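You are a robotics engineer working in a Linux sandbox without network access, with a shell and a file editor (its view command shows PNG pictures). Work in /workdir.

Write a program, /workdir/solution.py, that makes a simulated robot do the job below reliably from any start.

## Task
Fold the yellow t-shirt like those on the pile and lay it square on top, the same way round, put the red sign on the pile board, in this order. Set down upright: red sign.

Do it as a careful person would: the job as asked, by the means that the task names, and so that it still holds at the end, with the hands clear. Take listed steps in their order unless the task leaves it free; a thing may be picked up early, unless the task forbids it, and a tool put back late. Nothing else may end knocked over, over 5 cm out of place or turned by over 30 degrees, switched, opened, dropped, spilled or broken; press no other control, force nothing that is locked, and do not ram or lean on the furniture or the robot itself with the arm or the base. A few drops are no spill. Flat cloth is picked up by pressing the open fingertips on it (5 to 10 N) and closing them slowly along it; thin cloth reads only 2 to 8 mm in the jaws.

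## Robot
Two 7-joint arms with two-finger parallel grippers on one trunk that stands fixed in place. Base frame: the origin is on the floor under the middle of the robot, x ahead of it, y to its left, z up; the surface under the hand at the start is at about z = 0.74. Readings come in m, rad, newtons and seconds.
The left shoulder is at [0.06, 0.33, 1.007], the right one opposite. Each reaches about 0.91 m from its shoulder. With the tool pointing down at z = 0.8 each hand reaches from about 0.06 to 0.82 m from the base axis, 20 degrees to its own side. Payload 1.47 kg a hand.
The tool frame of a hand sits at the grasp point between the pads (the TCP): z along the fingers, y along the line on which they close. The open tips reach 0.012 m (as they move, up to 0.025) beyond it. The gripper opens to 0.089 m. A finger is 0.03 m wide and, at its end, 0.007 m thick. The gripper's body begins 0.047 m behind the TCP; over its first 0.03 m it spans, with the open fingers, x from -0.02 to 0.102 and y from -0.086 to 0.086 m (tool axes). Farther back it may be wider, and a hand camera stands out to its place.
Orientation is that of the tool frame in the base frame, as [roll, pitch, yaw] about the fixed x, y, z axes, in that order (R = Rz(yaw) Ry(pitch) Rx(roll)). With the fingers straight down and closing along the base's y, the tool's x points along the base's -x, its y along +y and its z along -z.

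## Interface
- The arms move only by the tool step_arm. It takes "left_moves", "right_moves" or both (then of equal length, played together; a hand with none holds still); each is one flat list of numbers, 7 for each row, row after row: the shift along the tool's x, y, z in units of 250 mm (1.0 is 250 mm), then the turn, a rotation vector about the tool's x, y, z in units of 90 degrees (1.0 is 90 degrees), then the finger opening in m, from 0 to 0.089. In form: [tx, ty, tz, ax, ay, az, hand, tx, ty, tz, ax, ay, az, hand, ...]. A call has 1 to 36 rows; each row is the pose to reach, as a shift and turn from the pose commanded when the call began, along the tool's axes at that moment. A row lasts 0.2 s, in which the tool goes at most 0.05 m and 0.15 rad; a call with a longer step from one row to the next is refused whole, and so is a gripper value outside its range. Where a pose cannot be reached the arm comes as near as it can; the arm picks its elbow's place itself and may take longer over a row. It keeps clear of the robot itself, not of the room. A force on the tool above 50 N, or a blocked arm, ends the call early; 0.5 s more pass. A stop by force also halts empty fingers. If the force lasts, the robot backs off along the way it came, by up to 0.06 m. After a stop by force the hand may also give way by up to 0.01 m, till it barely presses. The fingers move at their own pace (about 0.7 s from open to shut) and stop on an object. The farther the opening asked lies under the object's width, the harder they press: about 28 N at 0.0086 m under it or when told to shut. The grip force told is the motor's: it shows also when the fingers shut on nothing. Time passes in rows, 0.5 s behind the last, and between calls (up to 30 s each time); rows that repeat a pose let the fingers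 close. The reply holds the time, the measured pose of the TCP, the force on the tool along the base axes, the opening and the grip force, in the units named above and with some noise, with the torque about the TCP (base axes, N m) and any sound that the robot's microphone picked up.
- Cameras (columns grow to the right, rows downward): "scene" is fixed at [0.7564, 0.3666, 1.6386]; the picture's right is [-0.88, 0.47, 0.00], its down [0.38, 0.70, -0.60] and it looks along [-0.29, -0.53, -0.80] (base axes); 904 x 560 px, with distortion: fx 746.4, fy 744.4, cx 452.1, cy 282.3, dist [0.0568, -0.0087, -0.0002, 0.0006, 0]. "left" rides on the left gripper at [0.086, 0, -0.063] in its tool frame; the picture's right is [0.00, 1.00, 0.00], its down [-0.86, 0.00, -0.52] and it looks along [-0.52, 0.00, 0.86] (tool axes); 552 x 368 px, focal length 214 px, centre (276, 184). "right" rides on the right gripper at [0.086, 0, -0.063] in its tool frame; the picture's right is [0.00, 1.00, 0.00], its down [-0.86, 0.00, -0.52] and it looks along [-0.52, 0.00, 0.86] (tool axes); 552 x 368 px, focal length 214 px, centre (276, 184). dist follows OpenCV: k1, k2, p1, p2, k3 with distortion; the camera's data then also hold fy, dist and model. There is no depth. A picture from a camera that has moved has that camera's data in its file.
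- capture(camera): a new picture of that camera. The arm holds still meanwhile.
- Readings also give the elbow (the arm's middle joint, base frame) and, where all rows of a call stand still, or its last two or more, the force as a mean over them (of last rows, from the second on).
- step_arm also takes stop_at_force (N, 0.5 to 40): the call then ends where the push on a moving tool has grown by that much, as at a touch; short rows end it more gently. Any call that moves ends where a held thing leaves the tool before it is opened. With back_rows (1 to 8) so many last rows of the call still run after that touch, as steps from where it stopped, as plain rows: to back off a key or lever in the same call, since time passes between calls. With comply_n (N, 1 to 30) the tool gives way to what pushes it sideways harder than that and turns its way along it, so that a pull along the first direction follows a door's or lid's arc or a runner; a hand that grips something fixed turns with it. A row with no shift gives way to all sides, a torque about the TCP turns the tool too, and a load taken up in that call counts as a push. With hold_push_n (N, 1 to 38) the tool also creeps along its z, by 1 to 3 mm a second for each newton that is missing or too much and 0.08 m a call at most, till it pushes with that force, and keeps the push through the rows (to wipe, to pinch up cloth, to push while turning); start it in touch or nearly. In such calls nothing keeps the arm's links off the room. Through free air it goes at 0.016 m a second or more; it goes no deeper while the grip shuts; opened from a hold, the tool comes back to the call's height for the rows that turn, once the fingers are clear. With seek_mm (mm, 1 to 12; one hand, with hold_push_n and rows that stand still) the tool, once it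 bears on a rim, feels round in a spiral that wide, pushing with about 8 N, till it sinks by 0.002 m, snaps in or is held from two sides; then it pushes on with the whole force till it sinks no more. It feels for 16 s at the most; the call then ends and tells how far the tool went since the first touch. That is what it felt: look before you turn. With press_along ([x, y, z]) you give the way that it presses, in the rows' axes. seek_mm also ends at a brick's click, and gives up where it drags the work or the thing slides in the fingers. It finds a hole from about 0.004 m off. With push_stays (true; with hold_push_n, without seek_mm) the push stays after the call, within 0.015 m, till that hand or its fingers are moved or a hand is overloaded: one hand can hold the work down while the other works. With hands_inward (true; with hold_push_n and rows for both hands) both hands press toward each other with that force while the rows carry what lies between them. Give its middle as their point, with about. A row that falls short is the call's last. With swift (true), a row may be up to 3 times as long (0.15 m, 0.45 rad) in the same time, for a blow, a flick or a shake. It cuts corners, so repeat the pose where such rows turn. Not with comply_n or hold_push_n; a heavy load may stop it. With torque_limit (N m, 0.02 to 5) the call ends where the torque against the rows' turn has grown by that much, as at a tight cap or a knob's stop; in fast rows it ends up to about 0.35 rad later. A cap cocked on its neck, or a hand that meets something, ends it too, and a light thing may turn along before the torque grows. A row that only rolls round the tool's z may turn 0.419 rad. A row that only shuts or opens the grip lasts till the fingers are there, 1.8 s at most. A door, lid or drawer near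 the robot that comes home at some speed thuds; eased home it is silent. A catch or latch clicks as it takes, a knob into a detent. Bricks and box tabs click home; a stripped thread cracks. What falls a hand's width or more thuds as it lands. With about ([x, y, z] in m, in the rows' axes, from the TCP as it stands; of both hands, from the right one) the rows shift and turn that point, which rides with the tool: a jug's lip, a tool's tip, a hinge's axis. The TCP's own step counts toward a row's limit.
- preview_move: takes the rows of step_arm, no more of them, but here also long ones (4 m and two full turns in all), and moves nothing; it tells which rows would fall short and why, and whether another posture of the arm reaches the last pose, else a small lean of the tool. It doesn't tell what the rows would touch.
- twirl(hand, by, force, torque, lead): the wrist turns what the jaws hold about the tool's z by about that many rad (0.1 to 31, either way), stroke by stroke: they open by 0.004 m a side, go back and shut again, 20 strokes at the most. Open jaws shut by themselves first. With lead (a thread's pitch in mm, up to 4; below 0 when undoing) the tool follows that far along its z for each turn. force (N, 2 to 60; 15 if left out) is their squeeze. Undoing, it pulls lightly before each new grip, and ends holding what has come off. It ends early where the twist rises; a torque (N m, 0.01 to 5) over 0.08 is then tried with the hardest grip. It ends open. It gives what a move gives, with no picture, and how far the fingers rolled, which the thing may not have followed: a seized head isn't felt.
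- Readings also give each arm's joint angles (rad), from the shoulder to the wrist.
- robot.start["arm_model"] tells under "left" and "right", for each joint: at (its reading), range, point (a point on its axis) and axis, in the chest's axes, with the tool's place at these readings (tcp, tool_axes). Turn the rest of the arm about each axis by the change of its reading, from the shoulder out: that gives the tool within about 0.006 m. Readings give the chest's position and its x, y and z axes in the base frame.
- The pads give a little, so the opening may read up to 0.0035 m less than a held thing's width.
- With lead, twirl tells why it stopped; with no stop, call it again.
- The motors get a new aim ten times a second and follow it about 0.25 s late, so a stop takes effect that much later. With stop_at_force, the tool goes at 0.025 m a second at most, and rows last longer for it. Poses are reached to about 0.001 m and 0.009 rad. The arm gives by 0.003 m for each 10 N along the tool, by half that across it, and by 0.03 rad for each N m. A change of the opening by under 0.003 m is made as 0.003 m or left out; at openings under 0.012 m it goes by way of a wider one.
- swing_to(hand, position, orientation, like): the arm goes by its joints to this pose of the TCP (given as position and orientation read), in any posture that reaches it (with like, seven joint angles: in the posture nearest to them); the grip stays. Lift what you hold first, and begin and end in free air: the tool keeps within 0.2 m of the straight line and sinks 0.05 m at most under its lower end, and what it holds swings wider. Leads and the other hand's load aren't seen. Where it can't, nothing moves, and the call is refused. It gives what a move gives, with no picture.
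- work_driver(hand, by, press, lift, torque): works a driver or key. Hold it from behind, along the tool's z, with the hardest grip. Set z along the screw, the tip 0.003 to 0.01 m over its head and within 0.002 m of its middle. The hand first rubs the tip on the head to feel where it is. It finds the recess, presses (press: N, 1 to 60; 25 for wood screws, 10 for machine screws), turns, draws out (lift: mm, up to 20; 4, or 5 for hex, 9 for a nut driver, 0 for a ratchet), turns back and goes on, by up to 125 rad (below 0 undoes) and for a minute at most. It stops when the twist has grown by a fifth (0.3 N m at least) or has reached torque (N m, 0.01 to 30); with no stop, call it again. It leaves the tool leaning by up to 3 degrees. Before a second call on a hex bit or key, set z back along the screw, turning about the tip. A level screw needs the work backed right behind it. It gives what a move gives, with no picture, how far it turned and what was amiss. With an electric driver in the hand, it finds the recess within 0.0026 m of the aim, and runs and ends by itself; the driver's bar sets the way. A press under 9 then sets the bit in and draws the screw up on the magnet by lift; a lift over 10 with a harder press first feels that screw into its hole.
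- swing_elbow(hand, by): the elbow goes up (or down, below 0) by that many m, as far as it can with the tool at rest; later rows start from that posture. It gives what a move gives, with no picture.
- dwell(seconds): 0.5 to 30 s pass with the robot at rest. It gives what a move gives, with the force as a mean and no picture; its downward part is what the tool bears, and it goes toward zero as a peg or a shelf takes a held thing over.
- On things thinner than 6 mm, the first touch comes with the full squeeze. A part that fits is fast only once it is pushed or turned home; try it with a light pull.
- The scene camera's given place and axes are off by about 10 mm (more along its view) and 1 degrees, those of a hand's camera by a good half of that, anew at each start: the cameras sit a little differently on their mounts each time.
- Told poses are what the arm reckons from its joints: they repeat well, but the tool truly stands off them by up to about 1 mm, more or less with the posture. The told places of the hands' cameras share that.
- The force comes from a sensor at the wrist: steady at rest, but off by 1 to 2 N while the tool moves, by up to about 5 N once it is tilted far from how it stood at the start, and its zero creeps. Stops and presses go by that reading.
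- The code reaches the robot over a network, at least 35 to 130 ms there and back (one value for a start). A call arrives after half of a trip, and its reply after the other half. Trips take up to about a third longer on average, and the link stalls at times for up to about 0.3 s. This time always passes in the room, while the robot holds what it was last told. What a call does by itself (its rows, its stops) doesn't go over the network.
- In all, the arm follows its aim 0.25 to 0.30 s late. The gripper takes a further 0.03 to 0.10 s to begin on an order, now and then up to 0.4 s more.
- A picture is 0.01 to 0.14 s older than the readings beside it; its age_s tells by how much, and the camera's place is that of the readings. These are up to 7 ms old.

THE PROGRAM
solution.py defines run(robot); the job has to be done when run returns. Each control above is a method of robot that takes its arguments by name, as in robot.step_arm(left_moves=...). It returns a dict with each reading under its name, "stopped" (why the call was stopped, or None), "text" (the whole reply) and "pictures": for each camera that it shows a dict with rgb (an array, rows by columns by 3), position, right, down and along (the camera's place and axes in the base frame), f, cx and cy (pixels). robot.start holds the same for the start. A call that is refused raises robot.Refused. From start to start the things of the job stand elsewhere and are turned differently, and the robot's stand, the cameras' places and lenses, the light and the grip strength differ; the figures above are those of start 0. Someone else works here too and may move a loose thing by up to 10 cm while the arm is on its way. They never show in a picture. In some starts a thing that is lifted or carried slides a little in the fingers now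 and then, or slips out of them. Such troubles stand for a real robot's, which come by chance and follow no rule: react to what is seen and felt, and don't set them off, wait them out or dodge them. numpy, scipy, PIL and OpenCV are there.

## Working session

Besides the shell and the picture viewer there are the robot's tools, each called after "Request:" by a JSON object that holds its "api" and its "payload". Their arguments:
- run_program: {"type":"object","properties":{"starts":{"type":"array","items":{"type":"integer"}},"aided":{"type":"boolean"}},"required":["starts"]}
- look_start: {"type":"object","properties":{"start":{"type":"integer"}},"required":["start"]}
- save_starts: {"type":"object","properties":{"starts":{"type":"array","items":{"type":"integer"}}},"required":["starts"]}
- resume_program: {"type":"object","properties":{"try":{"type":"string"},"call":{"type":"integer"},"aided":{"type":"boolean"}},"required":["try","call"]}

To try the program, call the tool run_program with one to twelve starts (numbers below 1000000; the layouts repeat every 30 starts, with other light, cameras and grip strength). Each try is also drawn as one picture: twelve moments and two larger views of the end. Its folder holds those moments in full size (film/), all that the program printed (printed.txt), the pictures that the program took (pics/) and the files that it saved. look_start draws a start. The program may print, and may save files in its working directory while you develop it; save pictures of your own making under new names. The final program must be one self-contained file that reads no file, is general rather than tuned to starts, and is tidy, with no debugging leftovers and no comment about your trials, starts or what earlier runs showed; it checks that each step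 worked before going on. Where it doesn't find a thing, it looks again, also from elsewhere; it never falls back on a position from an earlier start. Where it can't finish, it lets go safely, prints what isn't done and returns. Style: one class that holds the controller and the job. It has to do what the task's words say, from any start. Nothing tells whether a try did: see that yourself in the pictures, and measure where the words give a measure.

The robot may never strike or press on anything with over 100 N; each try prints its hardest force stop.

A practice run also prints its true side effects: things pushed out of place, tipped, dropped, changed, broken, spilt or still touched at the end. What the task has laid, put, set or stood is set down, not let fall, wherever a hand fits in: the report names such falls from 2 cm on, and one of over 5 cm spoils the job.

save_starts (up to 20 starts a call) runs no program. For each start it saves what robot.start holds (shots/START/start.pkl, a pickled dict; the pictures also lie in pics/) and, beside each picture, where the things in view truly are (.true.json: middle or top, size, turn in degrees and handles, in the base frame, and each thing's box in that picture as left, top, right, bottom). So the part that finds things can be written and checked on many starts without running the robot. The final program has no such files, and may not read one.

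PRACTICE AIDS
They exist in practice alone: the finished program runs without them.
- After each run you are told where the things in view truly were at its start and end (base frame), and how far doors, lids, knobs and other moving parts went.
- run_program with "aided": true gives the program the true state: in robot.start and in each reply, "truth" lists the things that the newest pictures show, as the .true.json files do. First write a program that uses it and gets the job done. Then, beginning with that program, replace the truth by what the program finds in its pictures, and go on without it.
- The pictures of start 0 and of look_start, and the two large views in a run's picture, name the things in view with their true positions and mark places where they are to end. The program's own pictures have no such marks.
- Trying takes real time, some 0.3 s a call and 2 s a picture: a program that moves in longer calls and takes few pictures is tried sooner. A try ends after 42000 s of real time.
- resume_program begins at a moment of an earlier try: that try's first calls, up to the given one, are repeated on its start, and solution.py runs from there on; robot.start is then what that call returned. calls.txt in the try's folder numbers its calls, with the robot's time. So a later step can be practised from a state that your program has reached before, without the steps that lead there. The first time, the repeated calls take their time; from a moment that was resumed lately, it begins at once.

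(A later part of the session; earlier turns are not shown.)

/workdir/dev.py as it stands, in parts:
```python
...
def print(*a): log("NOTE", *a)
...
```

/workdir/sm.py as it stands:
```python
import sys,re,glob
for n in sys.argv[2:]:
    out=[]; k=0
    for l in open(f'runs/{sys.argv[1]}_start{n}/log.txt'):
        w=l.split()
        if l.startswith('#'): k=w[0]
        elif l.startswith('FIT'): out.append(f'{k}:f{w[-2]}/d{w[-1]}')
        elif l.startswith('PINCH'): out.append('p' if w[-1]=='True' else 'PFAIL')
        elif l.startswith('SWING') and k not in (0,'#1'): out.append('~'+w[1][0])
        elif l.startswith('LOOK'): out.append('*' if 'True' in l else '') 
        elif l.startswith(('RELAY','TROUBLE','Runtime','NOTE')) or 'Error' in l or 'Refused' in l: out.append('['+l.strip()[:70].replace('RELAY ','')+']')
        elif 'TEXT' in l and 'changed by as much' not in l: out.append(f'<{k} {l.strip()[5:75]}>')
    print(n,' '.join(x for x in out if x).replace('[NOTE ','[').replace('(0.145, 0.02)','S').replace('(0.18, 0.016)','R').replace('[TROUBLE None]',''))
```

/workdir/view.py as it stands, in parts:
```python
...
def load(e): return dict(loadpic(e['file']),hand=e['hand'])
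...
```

```bash
cd /workdir && cat piles.py fin.py view.py truth.py strip.py starts.py 2>/dev/null | head -250
```

```text
"""piles.py RUN: every package and its result on the pile"""
from view import *
ims=[]; K=1.55
for d in sorted(glob.glob(f'runs/{sys.argv[1]}_start*')):
    try: ev=events(d); b=folder(d,ev)
    except Exception: continue
    for i,e in enumerate(ev):
        if e.get('line','').startswith('NOTE package'): pk=[x for x in ev[:i] if x['kind']=='pic'][-2:]; j=i; pl=e['line']
        if not e.get('line','').startswith('NOTE offset'): continue
        before=[x for x in ev[:j] if x['kind']=='pic'][-3]
        b.over_pile=lambda:load(before); b.measure_pile(); c=b.pile[0]
        p=[x for x in ev[:i] if x['kind']=='pic'][-1]; b.over_pile=lambda:load(p); mask,chest=b.pile_top(PILE_TOP+0.008)
        im=disp(b.top_view(load(p),0.80)[0],(c[0]-.15,c[0]+.16),(c[1]-.14,c[1]+.14),K)
        f=lambda q:np.int32([[(c[1]+.14-y)/CELL*K,(c[0]+.16-x)/CELL*K] for x,y in q])
        cv2.polylines(im,[f([c+s*b.pile[1]*b.pile[2][0]/2+t*b.across(b.pile[1])*b.pile[2][1]/2 for s,t in ((1,1),(1,-1),(-1,-1),(-1,1))])],True,(0,0,255),1)
        cv2.circle(im,tuple(map(int,f([b.chest])[0])),2,(0,0,255),-1)
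        cv2.putText(im,d.split('start')[1]+' '+e['line'][12:],(3,12),0,0.45,(255,255,255),1)
        m=b.find_shirt(b.colours([load(x) for x in pk],TABLE+0.012)); y=GRID[m][:,1].mean()
        ims.append(np.hstack([disp(merged(b,[load(x) for x in pk],TABLE+0.015),(b.edge-.03,b.edge+.28),(y-.12,y+.12),K)[:len(im)],im[:int(round(155*K))]]))
        al,asd=b.local(c,b.pile[1]); t=p['truth']; loc=lambda q:'(%d %d)'%(1e3*(np.array(q[:2])-c)@b.pile[1],1e3*(np.array(q[:2])-c)@b.across(b.pile[1]))
        s=chest-b.chest if chest is not None else np.zeros(2)
        print(d[5:],'star %d %d'%(1e3*s@b.pile[1],1e3*s@b.across(b.pile[1])),'past far %d near %d left %d right %d'%tuple(1e3*(np.array([al[mask].max(),-al[mask].min(),asd[mask].max(),-asd[mask].min()])-np.repeat(b.pile[2],2)/2)),*(['neck',loc(t[1]),'hem',loc(t[0][0]),loc(t[0][1]),'top',t[3]] if t else []))
cv2.imwrite('v/a.png',tile(ims,4))
"""per start: lengthwise fold, package, and the pile at the end"""
from view import *
ims=[]; run=sys.argv[1]
for n in sys.argv[2:]:
    d=f'runs/{run}_start{n}'; ev=events(d); b=folder(d,ev)
    H=after(ev,'HALF')
    if not H: continue
    P=H[-1][0]; y=P[-1]['truth'][1][1] if P[-1]['truth'] else b.lane
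    im=disp(merged(b,[load(p) for p in P],TABLE+0.008),(b.edge-.02,b.edge+.48),(y-.14,y+.14),1.25); cv2.putText(im,n,(3,12),0,0.45,(255,255,255),1); ims.append(im)
    i=[i for i,e in enumerate(ev) if e['line' if 'line' in e else 'kind'].startswith('NOTE package')]
    if not i: ims+=[im[:9]*0]*2; continue
    P=[x for x in ev[:i[-1]] if x['kind']=='pic'][-2:]
    ims.append(disp(merged(b,[load(p) for p in P],TABLE+0.015),(b.edge-.04,b.edge+.28),(y-.15,y+.15),1.95))
    i=[i for i,e in enumerate(ev) if e.get('line','').startswith('NOTE offset')]
    if not i: ims+=[im[:9]*0]; continue
    e=[x for x in ev[:i[-1]] if x['kind']=='pic'][-1]; c=b.pile[0]; im=disp(b.top_view(load(e),0.80)[0],(c[0]-.16,c[0]+.16),(c[1]-.15,c[1]+.15),1.95)
    q=[c+s*b.pile[1]*b.pile[2][0]/2+t*b.across(b.pile[1])*b.pile[2][1]/2 for s,t in ((1,1),(1,-1),(-1,-1),(-1,1))]
    cv2.polylines(im,[np.int32([[(c[1]+.15-y)/CELL*1.95,(c[0]+.16-x)/CELL*1.95] for x,y in q])],True,(0,0,255),1); ims.append(im)
rows=[]
h=max(i.shape[0] for i in ims); W=[max(i.shape[1] for i in ims[k::3]) for k in range(3)]
ims=[cv2.copyMakeBorder(i,0,h-i.shape[0],0,W[k%3]-i.shape[1],0) for k,i in enumerate(ims)]
cv2.imwrite('v/a.png',tile([np.hstack(ims[k:k+3]) for k in range(0,len(ims),3)],2))
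"""view.py looks RUN N.. | scene RUN N.. : contact sheets of a run"""
from off import *
import sys,re,ast
def events(d):
    files=[f for f in sorted(glob.glob(d+'/pics/*.png'),key=lambda f:int(f.split('/')[-1].split('_')[0])) if '/000_' not in f]; ev=[]; k=0
    for l in open(d+'/log.txt'):
        m=re.match(r'#(\d+) pic (\w+) ?(.*)',l)
        if m and k<len(files):
            t=None
            if m[3]:
                try: t=ast.literal_eval(m[3][:m[3].index(')')+1])
                except Exception: pass
            ev.append(dict(kind='pic',n=int(m[1]),hand=m[2],file=files[k],truth=t)); k+=1
        elif not l.startswith(('#',' ')): ev.append(dict(kind=l.split()[0] if l.split() else '',line=l.strip()))
    return ev
def load(e): return dict(loadpic(e['file']),hand=e['hand'])
def folder(d,ev=None):
    ev=ev or events(d); b=ShirtFolder(R0); P=[load(e) for e in ev if e['kind']=='pic'][:10]
    try: b.mount=pickle.load(open(d+'/mount.pkl','rb'))
    except Exception: b.calibrate(P); pickle.dump(b.mount,open(d+'/mount.pkl','wb'))
    b.balance(P)
    s=[e for e in ev if e['kind']=='SURVEY'][0]['line']; v=[float(x) for x in re.findall(r'-?\d+\.\d*(?:e-?\d+)?',s)]
    b.edge,b.lane=v[:2]; b.pile=(np.array(v[2:4]),np.array(v[4:6]),np.array(v[6:8])); b.blocked=np.zeros(GRID.shape[:2],bool)
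    return b
def merged(b,P,h):
    rgb=np.zeros(GRID.shape[:2]+(3,),np.uint8); least=np.full(GRID.shape[:2],np.inf)
    for p in P:
        v,seen=b.top_view(p,h); pl=b.camera(p)[0]; sl=np.linalg.norm(GRID-pl[:2],axis=2)/(pl[2]-h); m=seen&(sl<least); rgb[m]=v[m]; least[m]=sl[m]
    return rgb
def looks(ev):
    out=[]
    for i,e in enumerate(ev):
        if e['kind']=='LOOK':
            P=[x for x in ev[:i] if x['kind']=='pic'][-2:]; out.append((P,e['line']))
    return out
def sheet(b,P,label,k=0.8,h=TABLE+0.004,hy=0.3):
    lane=b.lane if abs(b.lane-0.07)<0.08 else 0.1
    xr=(b.edge-0.04,b.edge+0.52); yr=(lane-hy,lane+hy)
    im=disp(merged(b,[load(p) for p in P],h),xr,yr,k)
    t=P[-1]['truth']
    if t:
        for j,p in enumerate(t[0]+[t[1]]):
            cv2.putText(im,['h0','h1','c0','c1','n'][j],(int((yr[1]-p[1])/CELL*k)-6,int((xr[1]-p[0])/CELL*k)+4),0,0.4,(255,0,0),1)
    cv2.putText(im,label,(3,12),0,0.45,(255,255,255),1); return im
if __name__=='__main__':
    mode,run=sys.argv[1:3]; ims=[]; cols=6
    for a in sys.argv[3:]:
        if a.startswith('k='): K=float(a[2:]); continue
        if a.startswith('c='): cols=int(a[2:]); continue
        n,_,sel=a.partition(':'); d=f'runs/{run}_start{n}'; ev=events(d); lo,hi=[int(x) for x in sel.split('-')] if sel else (0,9999)
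        if mode=='looks':
            b=folder(d,ev)
            ims+=[sheet(b,P,f"{n} #{P[0]['n']}",globals().get('K',0.8)) for P,l in looks(ev) if lo<=P[0]['n']<=hi]
        else:
            for e in ev:
                if e['kind']=='pic' and lo<=e['n']<=hi and (e['hand']=='scene' or mode=='all'):
                    im=cv2.imread(e['file']); im=im[:,130:780] if e['hand']=='scene' else im
                    im=cv2.resize(im,None,fx=globals().get('K',0.5),fy=globals().get('K',0.5),interpolation=cv2.INTER_AREA)
                    cv2.putText(im,f"{n} #{e['n']}",(3,12),0,0.45,(0,0,255),1); ims.append(im)
    cv2.imwrite('v/a.png',tile(ims,cols))
def after(ev,kind):
    """the looks that follow events of a kind"""
    out=[]; tag=None
    for i,e in enumerate(ev):
        if e['kind']==kind: tag=e['line']
        if e['kind']=='LOOK' and tag: out.append(([x for x in ev[:i] if x['kind']=='pic'][-2:],tag)); tag=None
    return out
import json,numpy as np
def things(n):
    T={}
    for c in ('scene','left','right'):
        for t in json.load(open(f'/workdir/shots/{n%30}/pics/000_{c}.true.json'))['things']:
            if t['name']=='folded yellow t-shirt' and t['centre'][2]<0.77: continue
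            T.setdefault(t['name'],t)
    return T
def corners(t):
    a=np.radians(t['yaw']); R=np.array([[np.cos(a),-np.sin(a)],[np.sin(a),np.cos(a)]])
    return np.array(t.get('centre',t.get('top'))[:2])+(np.array([[1,1],[1,-1],[-1,-1],[-1,1]])*np.array(t['size'][:2])/2)@R.T
"""strip.py RUN: left/right extents (mm) of the lengthwise fold at several distances from the collar"""
from view import *
for run in sys.argv[1:]:
  for d in sorted(glob.glob(f'runs/{run}_start*')):
    try: ev=events(d); b=folder(d,ev)
    except Exception: continue
    tag=False
    for i,e in enumerate(ev):
        if e['kind']=='FIT': v=[float(x) for x in re.findall(r'-?\d+\.\d*',e['line'])]
        if e['kind']=='HALF': tag=True
        if e['kind']=='LOOK' and tag:
            tag=False; P=[x for x in ev[:i] if x['kind']=='pic'][-2:]; m=b.find_shirt(b.colours([load(p) for p in P],TABLE+0.006))
            c,ax=np.array(v[:2]),np.array([np.cos(v[2]),np.sin(v[2])]); down,out=b.local(c,ax); t=P[-1]['truth']
            nk=np.array(t[1][:2])-c if t else np.zeros(2)
            f=lambda x:out[m&(abs(down-x)<0.004)]
            res=' '.join(x['line'][5:] .replace('package','') for x in ev[i:i+40] if x.get('line','').startswith(('NOTE package','NOTE offset')))
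            print(d[5:].replace('_start','/').ljust(6),' '.join('%3d/%3d'%(1e3*f(x).max(),-1e3*f(x).min()) for x in (0.06,0.13,0.21,0.29,0.39)),'n %3d %3d'%(1e3*nk@ax,1e3*nk@b.across(ax)),re.sub(r'fill|misfit|0\.','',res))
STARTS = {(0.4527, 0.0959): 0, (0.4935, 0.0838): 1, (0.3889, 0.0451): 2, (0.3669, 0.1364): 3, (0.3863, 0.0643): 4, (0.4572, 0.0726): 5, (0.4472, 0.1186): 6, (0.4352, 0.1582): 7, (0.4282, 0.1755): 8, (0.4467, 0.1214): 9, (0.3698, 0.1286): 10, (0.4445, 0.128): 11, (0.3749, 0.1132): 12, (0.3882, 0.0516): 13, (0.3872, 0.0583): 14, (0.4467, 0.122): 15, (0.4542, 0.0874): 16, (0.3797, 0.0948): 17, (0.4609, 0.0442): 18, (0.4442, 0.1278): 19, (0.3758, 0.111): 20, (0.4455, 0.1246): 21, (0.3785, 0.1013): 22, (0.4426, 0.1373): 23, (0.435, 0.1567): 24, (0.3838, 0.0777): 25, (0.507, 0.0594): 26, (0.4498, 0.1082): 27, (0.3861, 0.0692): 28, (0.3786, 0.1003): 29}
```

```bash
cd /workdir && cp -r src /tmp/src_014b && python sm.py 014 1020 1026 1027 1028 1032 1038 1039 1040 1042 1044 1045 1047 | cut -c1-900; python strip.py 014 013
```

```text
1020 #33:f3.801/d1.106 p p p #55:f0.582/d0.248 p p * #70:f0.374/d0.057 ~l p p [aside -0.070] [shifted] * #85:f0.411/d0.072 [S] p #95:f0.106/d0.253 [R] p #105:f0.032/d0.223 p p p p PFAIL p [package [0.206 0.16 ] fill 0.90 misfit 0.028] [Starting over: the shirt isn't folded neatly] [TROUBLE the shirt isn't folded neatly] #168:f3.394/d0.242 p p p #191:f0.494/d0.027 p p [aside 0.099] [shifted] #204:f0.588/d0.081 [S] p * #214:f0.051/d0.245 p p #230:f1.219/d0.079 [TROUBLE the shirt's edge isn't where it should be] ~l #237:f1.221/d0.077 [TROUBLE the shirt's edge isn't where it should be] #242:f1.206/d0.077 [TROUBLE the shirt's edge isn't where it should be] #247:f1.192/d0.079 p p p #270:f0.777/d0.46 p p ~l p * #295:f0.591/d0.133 ~r p p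 #313:f0.484/d0.052 p p [aside -0.071] [shifted] #326:f0.447/d0.068 [S] p * #336:f0.045/d0.242 p p * #351:f0.522/d0.049 ~l p p [aside 0.095] [shifted] * #366:f0.
1026 #33:f3.935/d1.142 p p p #56:f0.544/d0.245 p p * #71:f0.481/d0.076 [S] ~l p #83:f0.059/d0.23 [R] p #93:f0.018/d0.225 p p p p p [package [0.206 0.174] fill 0.92 misfit 0.018] p [offset 0.020] p  #163:f3.979/d0.853 p p p #185:f0.983/d0.067 [S] p * #195:f0.077/d0.262 p p * #211:f0.989/d0.052 [TROUBLE the shirt's edge isn't where it should be] ~l * #218:f1.035/d0.05 [TROUBLE the shirt's edge isn't where it should be] * #223:f1.04/d0.051 [TROUBLE the shirt's edge isn't where it should be] * #228:f1.035/d0.05 p p p #250:f1.605/d0.238 ~r p p ~l p #277:f0.542/d0.213 p p * #292:f0.693/d0.259 p p * #308:f0.597/d0.086 [S] ~l p #320:f0.222/d0.224 p p #336:f0.612/d0.035 p p [aside 0.052] [shifted] * #349:f0.555/d0.032 [S] p #359:f0.069/d0.25 [R] p #369:f0.032/d0.231 p p p p p [package [0.212 0.176] fill 0.89 misfit 0.020] p [offset 0.010] [Done.]
1027 #35:f3.824/d2.0 p p p #58:f0.72/d0.058 p p [aside 0.005] [shifted] #70:f0.796/d0.043 [S] p #80:f0.108/d0.224 [R] p #90:f0.028/d0.233 p p p p p [Starting over: the load slipped or the arm was stopped] [TROUBLE the load slipped or the arm was stopped] ~r #144:f2.791/d0.936 p p p #167:f0.979/d0.257 p p ~l p #192:f0.969/d0.549 ~r p p p #217:f1.151/d0.5 [TROUBLE the hands would meet] #222:f1.159/d0.427 [TROUBLE the hands would meet] #227:f1.157/d0.424 [TROUBLE the hands would meet] #232:f1.16/d0.42 [TROUBLE the hands would meet] #237:f1.15/d0.494 [TROUBLE the hands would meet] #242:f1.161/d0.428 [TROUBLE the hands would meet] #247:f1.157/d0.502 [TROUBLE the hands would meet] #252:f1.168/d0.496 [TROUBLE the hands would meet] #257:f1.156/d0.423 [TROUBLE the hands would meet] #262:f1.163/d0.427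 [TROUBLE the hands would meet] #267:f1.158/d0.422 [TROUBLE the hands would meet] #272:f1.159/d0.4
1028 #33:f3.77/d1.085 p p p #56:f1.084/d0.241 p p #72:f0.553/d0.036 p p [aside -0.074] [shifted] #84:f0.554/d0.051 [TROUBLE the shirt's edge isn't where it should be] ~l #91:f0.553/d0.051 [TROUBLE the shirt's edge isn't where it should be] #96:f0.559/d0.051 p p #112:f0.981/d0.144 p p p #135:f1.21/d0.551 p p ~l p * #160:f1.404/d0.241 p p p * #182:f0.272/d0.192 ~r p p * #199:f0.541/d0.097 [TROUBLE the shirt's edge isn't where it should be] * #204:f0.544/d0.097 [TROUBLE the shirt's edge isn't where it should be] * #209:f0.54/d0.098 [TROUBLE the shirt's edge isn't where it should be] * #214:f0.542/d0.097 p p #230:f0.256/d0.252 ~l p p * #248:f0.47/d0.036 p p [aside -0.057] [shifted] * #260:f0.413/d0.066 [S] PFAIL * #267:f0.411/d0.074 [(0.145, 0.026)] p #277:f0.099/d0.244 [R] p #287:f0.043/d0.23 [R] p #297:f0.026/d0.209 p p p p p [package [0.211 0.171] fill 0.92 misfit 0.018] p [offset 0.013] 
1032 #33:f3.816/d1.092 p p p #56:f0.508/d0.243 p p #72:f0.47/d0.051 [S] p #82:f0.048/d0.211 [R] p #92:f0.018/d0.223 p p p p p [package [0.208 0.17 ] fill 0.90 misfit 0.022] p <#147 stopped in row 23 (left hand): the held thing left the tool; the comma> [Starting over: the load slipped or the arm was stopped] [TROUBLE the load slipped or the arm was stopped] ~l #157:f4.004/d0.809 p p [TROUBLE the shirt's lowest corner couldn't be pinched] #181:f3.497/d0.938 p p p #203:f1.483/d0.49 p p p #226:f1.818/d0.52 p p p #249:f1.322/d0.332 ~r p p p #274:f0.547/d0.025 p p [aside -0.041] [shifted] #286:f0.501/d0.024 [S] p * #296:f0.059/d0.244 p p * #312:f0.788/d0.038 [S] ~l p #324:f0.065/d0.244 [R] p #334:f0.035/d0.225 p p p p p [package [0.218 0.188] fill 0.87 misfit 0.024] p <#389 stopped in row 24 (left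 hand): the held thing left the tool; the comma> [Starting over: the load slipped or the arm was 
1038 #37:f3.814/d1.106 p p p #59:f0.73/d0.227 p p #75:f0.7/d0.178 ~l p p * #93:f0.496/d0.032 p p [aside 0.025] [shifted] * #106:f0.537/d0.04 [S] p #116:f0.107/d0.262 [R] p #126:f0.031/d0.224 p p p p p [package [0.205 0.171] fill 0.90 misfit 0.018] p [offset 0.006] [Done.]
1039 #33:f3.859/d1.114 p p p #55:f0.668/d0.254 p p * #70:f0.428/d0.057 ~l p p [aside -0.050] [shifted] * #85:f0.452/d0.066 [S] p #95:f0.121/d0.207 [R] p #105:f0.034/d0.231 p p p p p [package [0.203 0.178] fill 0.94 misfit 0.022] p [offset 0.012] [Done.]
1040 #33:f3.741/d1.0 p p p #56:f0.79/d0.088 p p [aside 0.028] [shifted] #69:f0.738/d0.039 [S] p #79:f0.13/d0.226 [R] p #89:f0.043/d0.234 [R] p #99:f0.032/d0.241 p p p p p [package [0.215 0.178] fill 0.89 misfit 0.019] p [offset 0.013] [Done.]
1042 #33:f3.758/d1.0 p p p #56:f0.84/d0.062 [S] p #66:f0.326/d0.213 p p #82:f0.684/d0.043 p p [aside 0.043] [shifted] #95:f0.585/d0.033 [S] p #105:f0.094/d0.245 [R] p #115:f0.027/d0.221 p p p p PFAIL p [package [0.207 0.187] fill 0.90 misfit 0.019] p [offset 0.014] [Done.]
1044 #33:f3.844/d1.125 p p p #55:f1.05/d0.244 p p ~l p #79:f1.138/d0.281 p p p * #102:f0.468/d0.038 [S] ~r p #114:f0.061/d0.227 [R] p #124:f0.032/d0.227 p p p p p [package [0.21 0.16] fill 0.90 misfit 0.027] p [offset 0.013] [Done.]
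1045 #33:f3.761/d1.109 p p p #56:f0.936/d0.197 p p #72:f1.194/d0.327 ~l p p p #97:f0.363/d0.174 ~r p p #115:f0.668/d0.045 ~l p p [aside 0.101] [shifted] #130:f0.671/d0.112 p p #146:f0.822/d0.1 [TROUBLE the shirt's edge isn't where it should be] #151:f0.807/d0.101 p p #167:f0.898/d0.599 ~l p p p #192:f0.817/d0.172 p p #208:f0.867/d0.092 [S] ~l p * #220:f0.096/d0.222 p p * #236:f0.919/d0.063 [S] p #246:f0.141/d0.252 p p #262:f0.557/d0.032 ~l p p [aside 0.110] [shifted] * #277:f0.713/d0.116 p p #293:f0.979/d0.259 p p ~l p #317:f1.057/d0.263 p p p #340:f0.311/d0.193 ~l ~r p p #360:f0.589/d0.041 p p [aside 0.102] [shifted] #373:f0.647/d0.124 p p #389:f0.792/d0.064 [S] ~l p * #401:f0.223/d0.238 p p * #417:f0.668/d0.062 ~l p p [aside 0.104] [shifted] * #432:f0.668/d0.084 [S] p #442:f0.056/d0.206 [R] p #452:f0.052/d0.229 [R] p #462:f0.038/d0.218 p p p p p [package [0.213 0.184] fill 0.86 misfit 
1047 #33:f3.88/d2.0 p p p * #56:f0.709/d0.043 [S] p #66:f0.057/d0.233 [R] p #76:f0.022/d0.229 p p p p PFAIL p [Starting over: the load slipped or the arm was stopped] [TROUBLE the load slipped or the arm was stopped] #135:f3.018/d0.94 p p p #158:f0.135/d0.192 [R] p #168:f0.08/d0.213 [R] p #178:f0.034/d0.215 p p p p p [package [0.212 0.194] fill 0.87 misfit 0.024] p [offset 0.022] p  #247:f3.74/d0.398 p p p * #270:f0.518/d0.021 [S] ~l ~r p #284:f0.036/d0.226 [R] p #294:f0.014/d0.221 p p p p p [package [0.224 0.179] fill 0.88 misfit 0.022] p [offset 0.007] [Done.]
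014/1020  65/ 70  67/ 76  66/ 79  63/ 74  67/ 54 n   0   0  [206 16 ]  90  028
014/1020  74/ 79  71/ 86  68/ 87  60/ 87  59/ 73 n   0   0  [205 163]  94  026
014/1026  85/ 81  84/ 84  81/ 82  75/ 75  80/ 54 n   0   0  [206 174]  92  018 offset 020
014/1026  84/ 84  78/ 84  74/ 81  72/ 72  72/ 53 n   0   0  [212 176]  89  020 offset 010
014/1027 109/ 63  93/ 65  90/ 65  80/ 60  74/ 57 n   0   0 
014/1028  82/ 79  81/ 82  75/ 84  70/ 81  58/ 73 n   0   0  [211 171]  92  018 offset 013
014/1032  75/ 81  76/ 77  73/ 79  71/ 67  72/ 51 n   0   0  [208 17 ]  90  022
014/1032  86/ 81  84/ 87  92/ 83  84/ 79  65/ 56 n   0   0  [218 188]  87  024
014/1032  91/ 75  84/ 88  84/ 90  80/ 87  83/ 62 n   0   0  [211 192]  88  023
014/1032  81/ 85  86/ 85  84/ 82  83/ 83 108/ 43 n   0   0  [216 206]  88  025 offset 023
014/1038  73/ 74  72/ 85  67/ 86  69/ 76  73/ 55 n   0   0  [205 171]  90  018 offset 006
014/1039  76/ 89  81/ 92  74/ 87  74/ 77  75/ 60 n   0   0  [203 178]  94  022 offset 012
014/1040  87/ 84  69/ 88  72/ 87  73/ 78  75/ 58 n   0   0  [215 178]  89  019 offset 013
014/1042  82/ 95  80/ 96  73/ 88  75/ 75  77/ 41 n   0   0  [207 187]  90  019 offset 014
014/1044  82/ 70  78/ 67  83/ 62  82/ 56  75/ 50 n   0   0  [21 16]  90  027 offset 013
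014/1045  88/ 77  82/ 83  78/ 86  77/ 82  56/ 71 n   0   0  [213 184]  86  025 offset 013
014/1047  93/ 78  86/ 77  83/ 72  77/ 62  73/ 51 n   0   0 
014/1047 106/ 70  96/ 72  86/ 72  84/ 70  81/ 61 n   0   0  [212 194]  87  024 offset 022
014/1047  89/ 80  83/ 83  77/ 78  74/ 69  76/ 55 n   0   0  [224 179]  88  022 offset 007
013/15  77/ 85  73/ 86  74/ 88  70/ 79  73/ 66 n  23   0  [212 168]  91  019 offset 014
013/16  87/ 91  84/ 87  81/ 82  74/ 63  71/ 48 n  30   0  [207 181]  90  018 offset 016
013/18  97/ 78  91/ 88  84/ 97  78/ 83  75/ 60 n  18  -6  [224 203]  83  034 offset 023
013/21 105/ 76  96/ 78  88/ 75  76/ 71  72/ 62 n  21  12  [201 186]  92  022 offset 013
013/23  82/ 87  79/ 89  74/ 85  80/ 78  90/ 61 n  28  -1  [198 178]  89  025 offset 016
013/26  70/ 89  79/ 87  85/ 82  76/ 74  71/ 57 n  21   0  [207 181]  89  020 offset 013
013/27  86/ 79  83/ 80  79/ 77  74/ 70  80/ 53 n  26   0  [216 178]  89  019 offset 008
013/28  89/ 84  86/ 87  80/ 85  75/ 74  77/ 55 n  24   1  [215 181]  92  015 offset 010
013/9  110/ 69  89/ 70  83/ 68  76/ 65  63/ 64 n  15  17  [215 183]  87  025 offset 015
```

```bash
cd /workdir && python piles.py 014; python piles.py 013; grep -n -A14 "NOTE package" runs/014_start1028/log.txt | cut -c1-330 | tail -16
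```

```text
014_start1026 star 13 5 past far 7 near 6 left 20 right -3
014_start1026 star 8 5 past far -3 near 3 left 10 right -2
014_start1028 star 7 4 past far 4 near 12 left 7 right 6
014_start1032 star 25 9 past far 7 near 13 left 23 right 15
014_start1038 star 10 2 past far -2 near 0 left 6 right 2
014_start1039 star 4 -1 past far 0 near 12 left 7 right 1
014_start1040 star 9 13 past far 11 near 0 left 11 right 6
014_start1042 star 15 6 past far 3 near 9 left 10 right 13
014_start1044 star 20 7 past far 8 near 2 left -1 right -2
014_start1045 star 5 0 past far 1 near 10 left 12 right -2
014_start1047 star 13 -6 past far 7 near 6 left 7 right 22
014_start1047 star 5 -1 past far 0 near 0 left 6 right 3
013_start15 star 10 13 past far 1 near 2 left 3 right -6 neck (100 16) hem (84 -3) (79 -43) top 0.829
013_start16 star 13 1 past far 5 near 9 left 16 right -4 neck (104 10) hem (53 57) (52 -41) top 0.828
013_start18 star 26 0 past far 18 near 12 left 2 right 22 neck (118 -10) hem (25 18) (32 -102) top 0.828
013_start21 star 17 -2 past far 8 near 1 left 5 right 2 neck (108 -6) hem (82 7) (74 -51) top 0.831
013_start23 star 17 -7 past far 2 near -1 left 15 right 6 neck (98 -1) hem (96 86) (91 -71) top 0.83
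013_start26 star 19 9 past far 9 near 7 left 6 right 5 neck (101 4) hem (71 31) (65 -46) top 0.827
013_start27 star 5 -2 past far 3 near 7 left 0 right 6 neck (96 -11) hem (70 11) (82 -46) top 0.826
013_start28 star 2 -5 past far -1 near 1 left 4 right 9 neck (95 3) hem (81 -11) (82 -33) top 0.827
013_start9 star 20 -5 past far 10 near -4 left -3 right 7 neck (109 -12) hem (91 -11) (86 -39) top 0.83
463:NOTE package [0.211 0.171] fill 0.92 misfit 0.018
464-#349 t=882.2 real=5 n=27 | l [0.616, 0.132, 0.842] w=0.0497 g=0.0 f=[0.0, -0.5, 0.3] q=[0.5, 0.5, -0.3, 1.7, 0.3, 0.9, 1.6] | r [0.606, 0.006, 0.84] w=0.0499 g=0.0 f=[0.6, -0.4, -0.1] q=[0.1, 0.7, 0.5, 1.5, -0.3, 0.9, 2.3]
465-#350 t=885.2 real=21 n=2 | l [0.615, 0.131, 0.781] w=0.0497 g=0.6 f=[0.2, -0.5, 0.4] q=[0.5, 0.6, -0.2, 1.8, 0.4, 0.8, 1.6] | r [0.605, 0.006, 0.781] w=0.0499 g=0.2 f=[0.4, -0.4, 0.3] q=[0.1, 0.8, 0.5, 1.5, -0.4, 0.8, 2.3]
466-#351 t=887.5 real=56 n=8 | l [0.592, 0.132, 0.775] w=0.008 g=15.4 f=[1.8, -0.6, 5.4] q=[0.5, 0.6, -0.2, 1.9, 0.4, 0.7, 1.6] | r [0.582, 0.008, 0.776] w=0.0085 g=18.1 f=[1.9, -0.6, 5.4] q=[0.1, 0.8, 0.5, 1.6, -0.4, 0.7, 2.3]
467-PINCH {'left': [0.59, 0.132, 1.0, -0.02], 'right': [0.58, 0.008, 1.0, -0.02]} True
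468-#352 t=895.1 real=116 n=35 | l [0.661, -0.168, 0.832] w=0.0048 g=27.8 f=[2.6, -0.6, 4.6] q=[0.8, 1.1, -0.2, 0.8, 0.2, 1.0, 2.2] | r [0.661, -0.298, 0.832] w=0.0071 g=13.7 f=[2.6, 0.4, 2.3] q=[-0.4, 0.5, 0.5, 1.8, -0.2, 0.6, 1.7]
469-#353 t=899.1 real=41 n=7 | l [0.62, -0.166, 0.947] w=0.0299 g=0.0 f=[0.3, -0.5, 0.4] q=[0.8, 0.8, -0.2, 1.0, 0.2, 1.0, 2.2] | r [0.62, -0.297, 0.95] w=0.0299 g=0.0 f=[0.7, -0.3, -0.3] q=[-0.5, 0.2, 0.6, 1.9, 0.0, 0.9, 1.6]
470-#354 t=905.5 real=4 n=25 | l [0.55, 0.45, 1.058] w=0.0867 g=0.0 f=[0.0, -0.4, 0.0] q=[-0.0, 0.1, -0.3, 1.7, 0.0, 1.4, -1.8]
471-#355 t=911.6 real=4 n=26 | r [0.715, -0.296, 1.012] w=0.0867 g=0.1 f=[0.7, -0.5, -0.5] q=[-0.6, 0.9, 1.1, 0.9, -0.4, 1.5, -1.4]
472-#356 pic right
473-NOTE offset 0.013
474-#357 t=912.5 real=1 n=1 | r [0.714, -0.295, 1.013] w=0.0867 g=0.0 f=[0.7, -0.3, -0.3] q=[-0.6, 0.9, 1.1, 0.9, -0.4, 1.5, -1.4]
475-#358 pic right
476-#359 t=913.5 real=1 n=1 | l [0.55, 0.453, 1.055] w=0.0867 g=0.1 f=[0.2, -0.3, 0.1] q=[-0.0, 0.1, -0.3, 1.7, 0.0, 1.4, -1.8] | r [0.714, -0.295, 1.013] w=0.0867 g=0.1 f=[0.6, -0.3, -0.3] q=[-0.6, 0.9, 1.1, 0.9, -0.4, 1.5, -1.4]
477-#360 t=915.9 real=2 n=5 | r [0.51, -0.367, 1.024] w=0.0867 g=0.0 f=[0.5, -0.4, -0.3] q=[-1.8, 0.4, 1.8, 1.9, -0.2, 1.3, -1.5]
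```

```bash
cd /workdir && ls runs/014_start1044 runs/013_start28 | head -40; ls runs/013_start28/pics | tail -5; ls runs/014_start1044/film | head -30; python - <<'E'
import json
for t in json.load(open('shots/0/pics/000_scene.true.json'))['things']: print(t)
E
```

```text
runs/013_start28:
calls.txt
film
film.png
log.txt
mount.pkl
pics
printed.txt
solution.py

runs/014_start1044:
calls.txt
film
film.png
log.txt
mount.pkl
pics
printed.txt
solution.py
243_right.png
245_right.json
245_right.png
252_right.json
252_right.png
00_0s.png
01_30s.png
02_50s.png
03_79s.png
04_100s.png
05_135s.png
06_170s.png
07_215s.png
08_256s.png
09_323s.png
10_383s.png
11_462s.png
{'name': 'yellow t-shirt', 'centre': [0.561, 0.078, 0.774], 'corners': [[0.662, 0.084, 0.751], [0.518, 0.187, 0.749], [0.459, 0.067, 0.749], [0.626, -0.027, 0.745]], 'top_z': 0.861, 'own_corners': [[0.62, 0.084, 0.742], [0.579, 0.079, 0.741], [0.524, 0.176, 0.741], [0.607, 0.002, 0.741]], 'lies_open': 0.2, 'neck': [0.468, 0.085, 0.741], 'box': [400, 403, 581, 557]}
{'name': 'red sign', 'centre': [0.397, -0.24, 0.758], 'size': [0.056, 0.026, 0.036], 'yaw': -90.0, 'tilt': 0, 'foot_top_z': [0.74, 0.776], 'box': [458, 225, 490, 269]}
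{'name': 'pile board', 'top': [0.637, -0.315, 0.749], 'size': [0.25, 0.33], 'yaw': -98.0}
{'name': 'shirt basket', 'centre': [0.585, 0.359, 0.765], 'size': [0.264, 0.225, 0.05], 'yaw': -71.0, 'tilt': 0, 'foot_top_z': [0.74, 0.79], 'box': [548, 540, 611, 567]}
{'name': 'pile board', 'centre': [0.637, -0.315, 0.744], 'size': [0.25, 0.33, 0.009], 'yaw': -98.0, 'tilt': 0, 'foot_top_z': [0.74, 0.749], 'box': [183, 192, 442, 386]}
{'name': 'folded yellow t-shirt', 'centre': [0.684, -0.316, 0.78], 'size': [0.189, 0.229, 0.021], 'yaw': -97.0, 'tilt': 0, 'foot_top_z': [0.77, 0.79], 'box': [192, 216, 361, 347]}
{'name': 'folded yellow t-shirt', 'centre': [0.677, -0.322, 0.759], 'size': [0.189, 0.229, 0.021], 'yaw': -99.0, 'tilt': 0, 'foot_top_z': [0.749, 0.77], 'box': [228, 224, 364, 348]}
```

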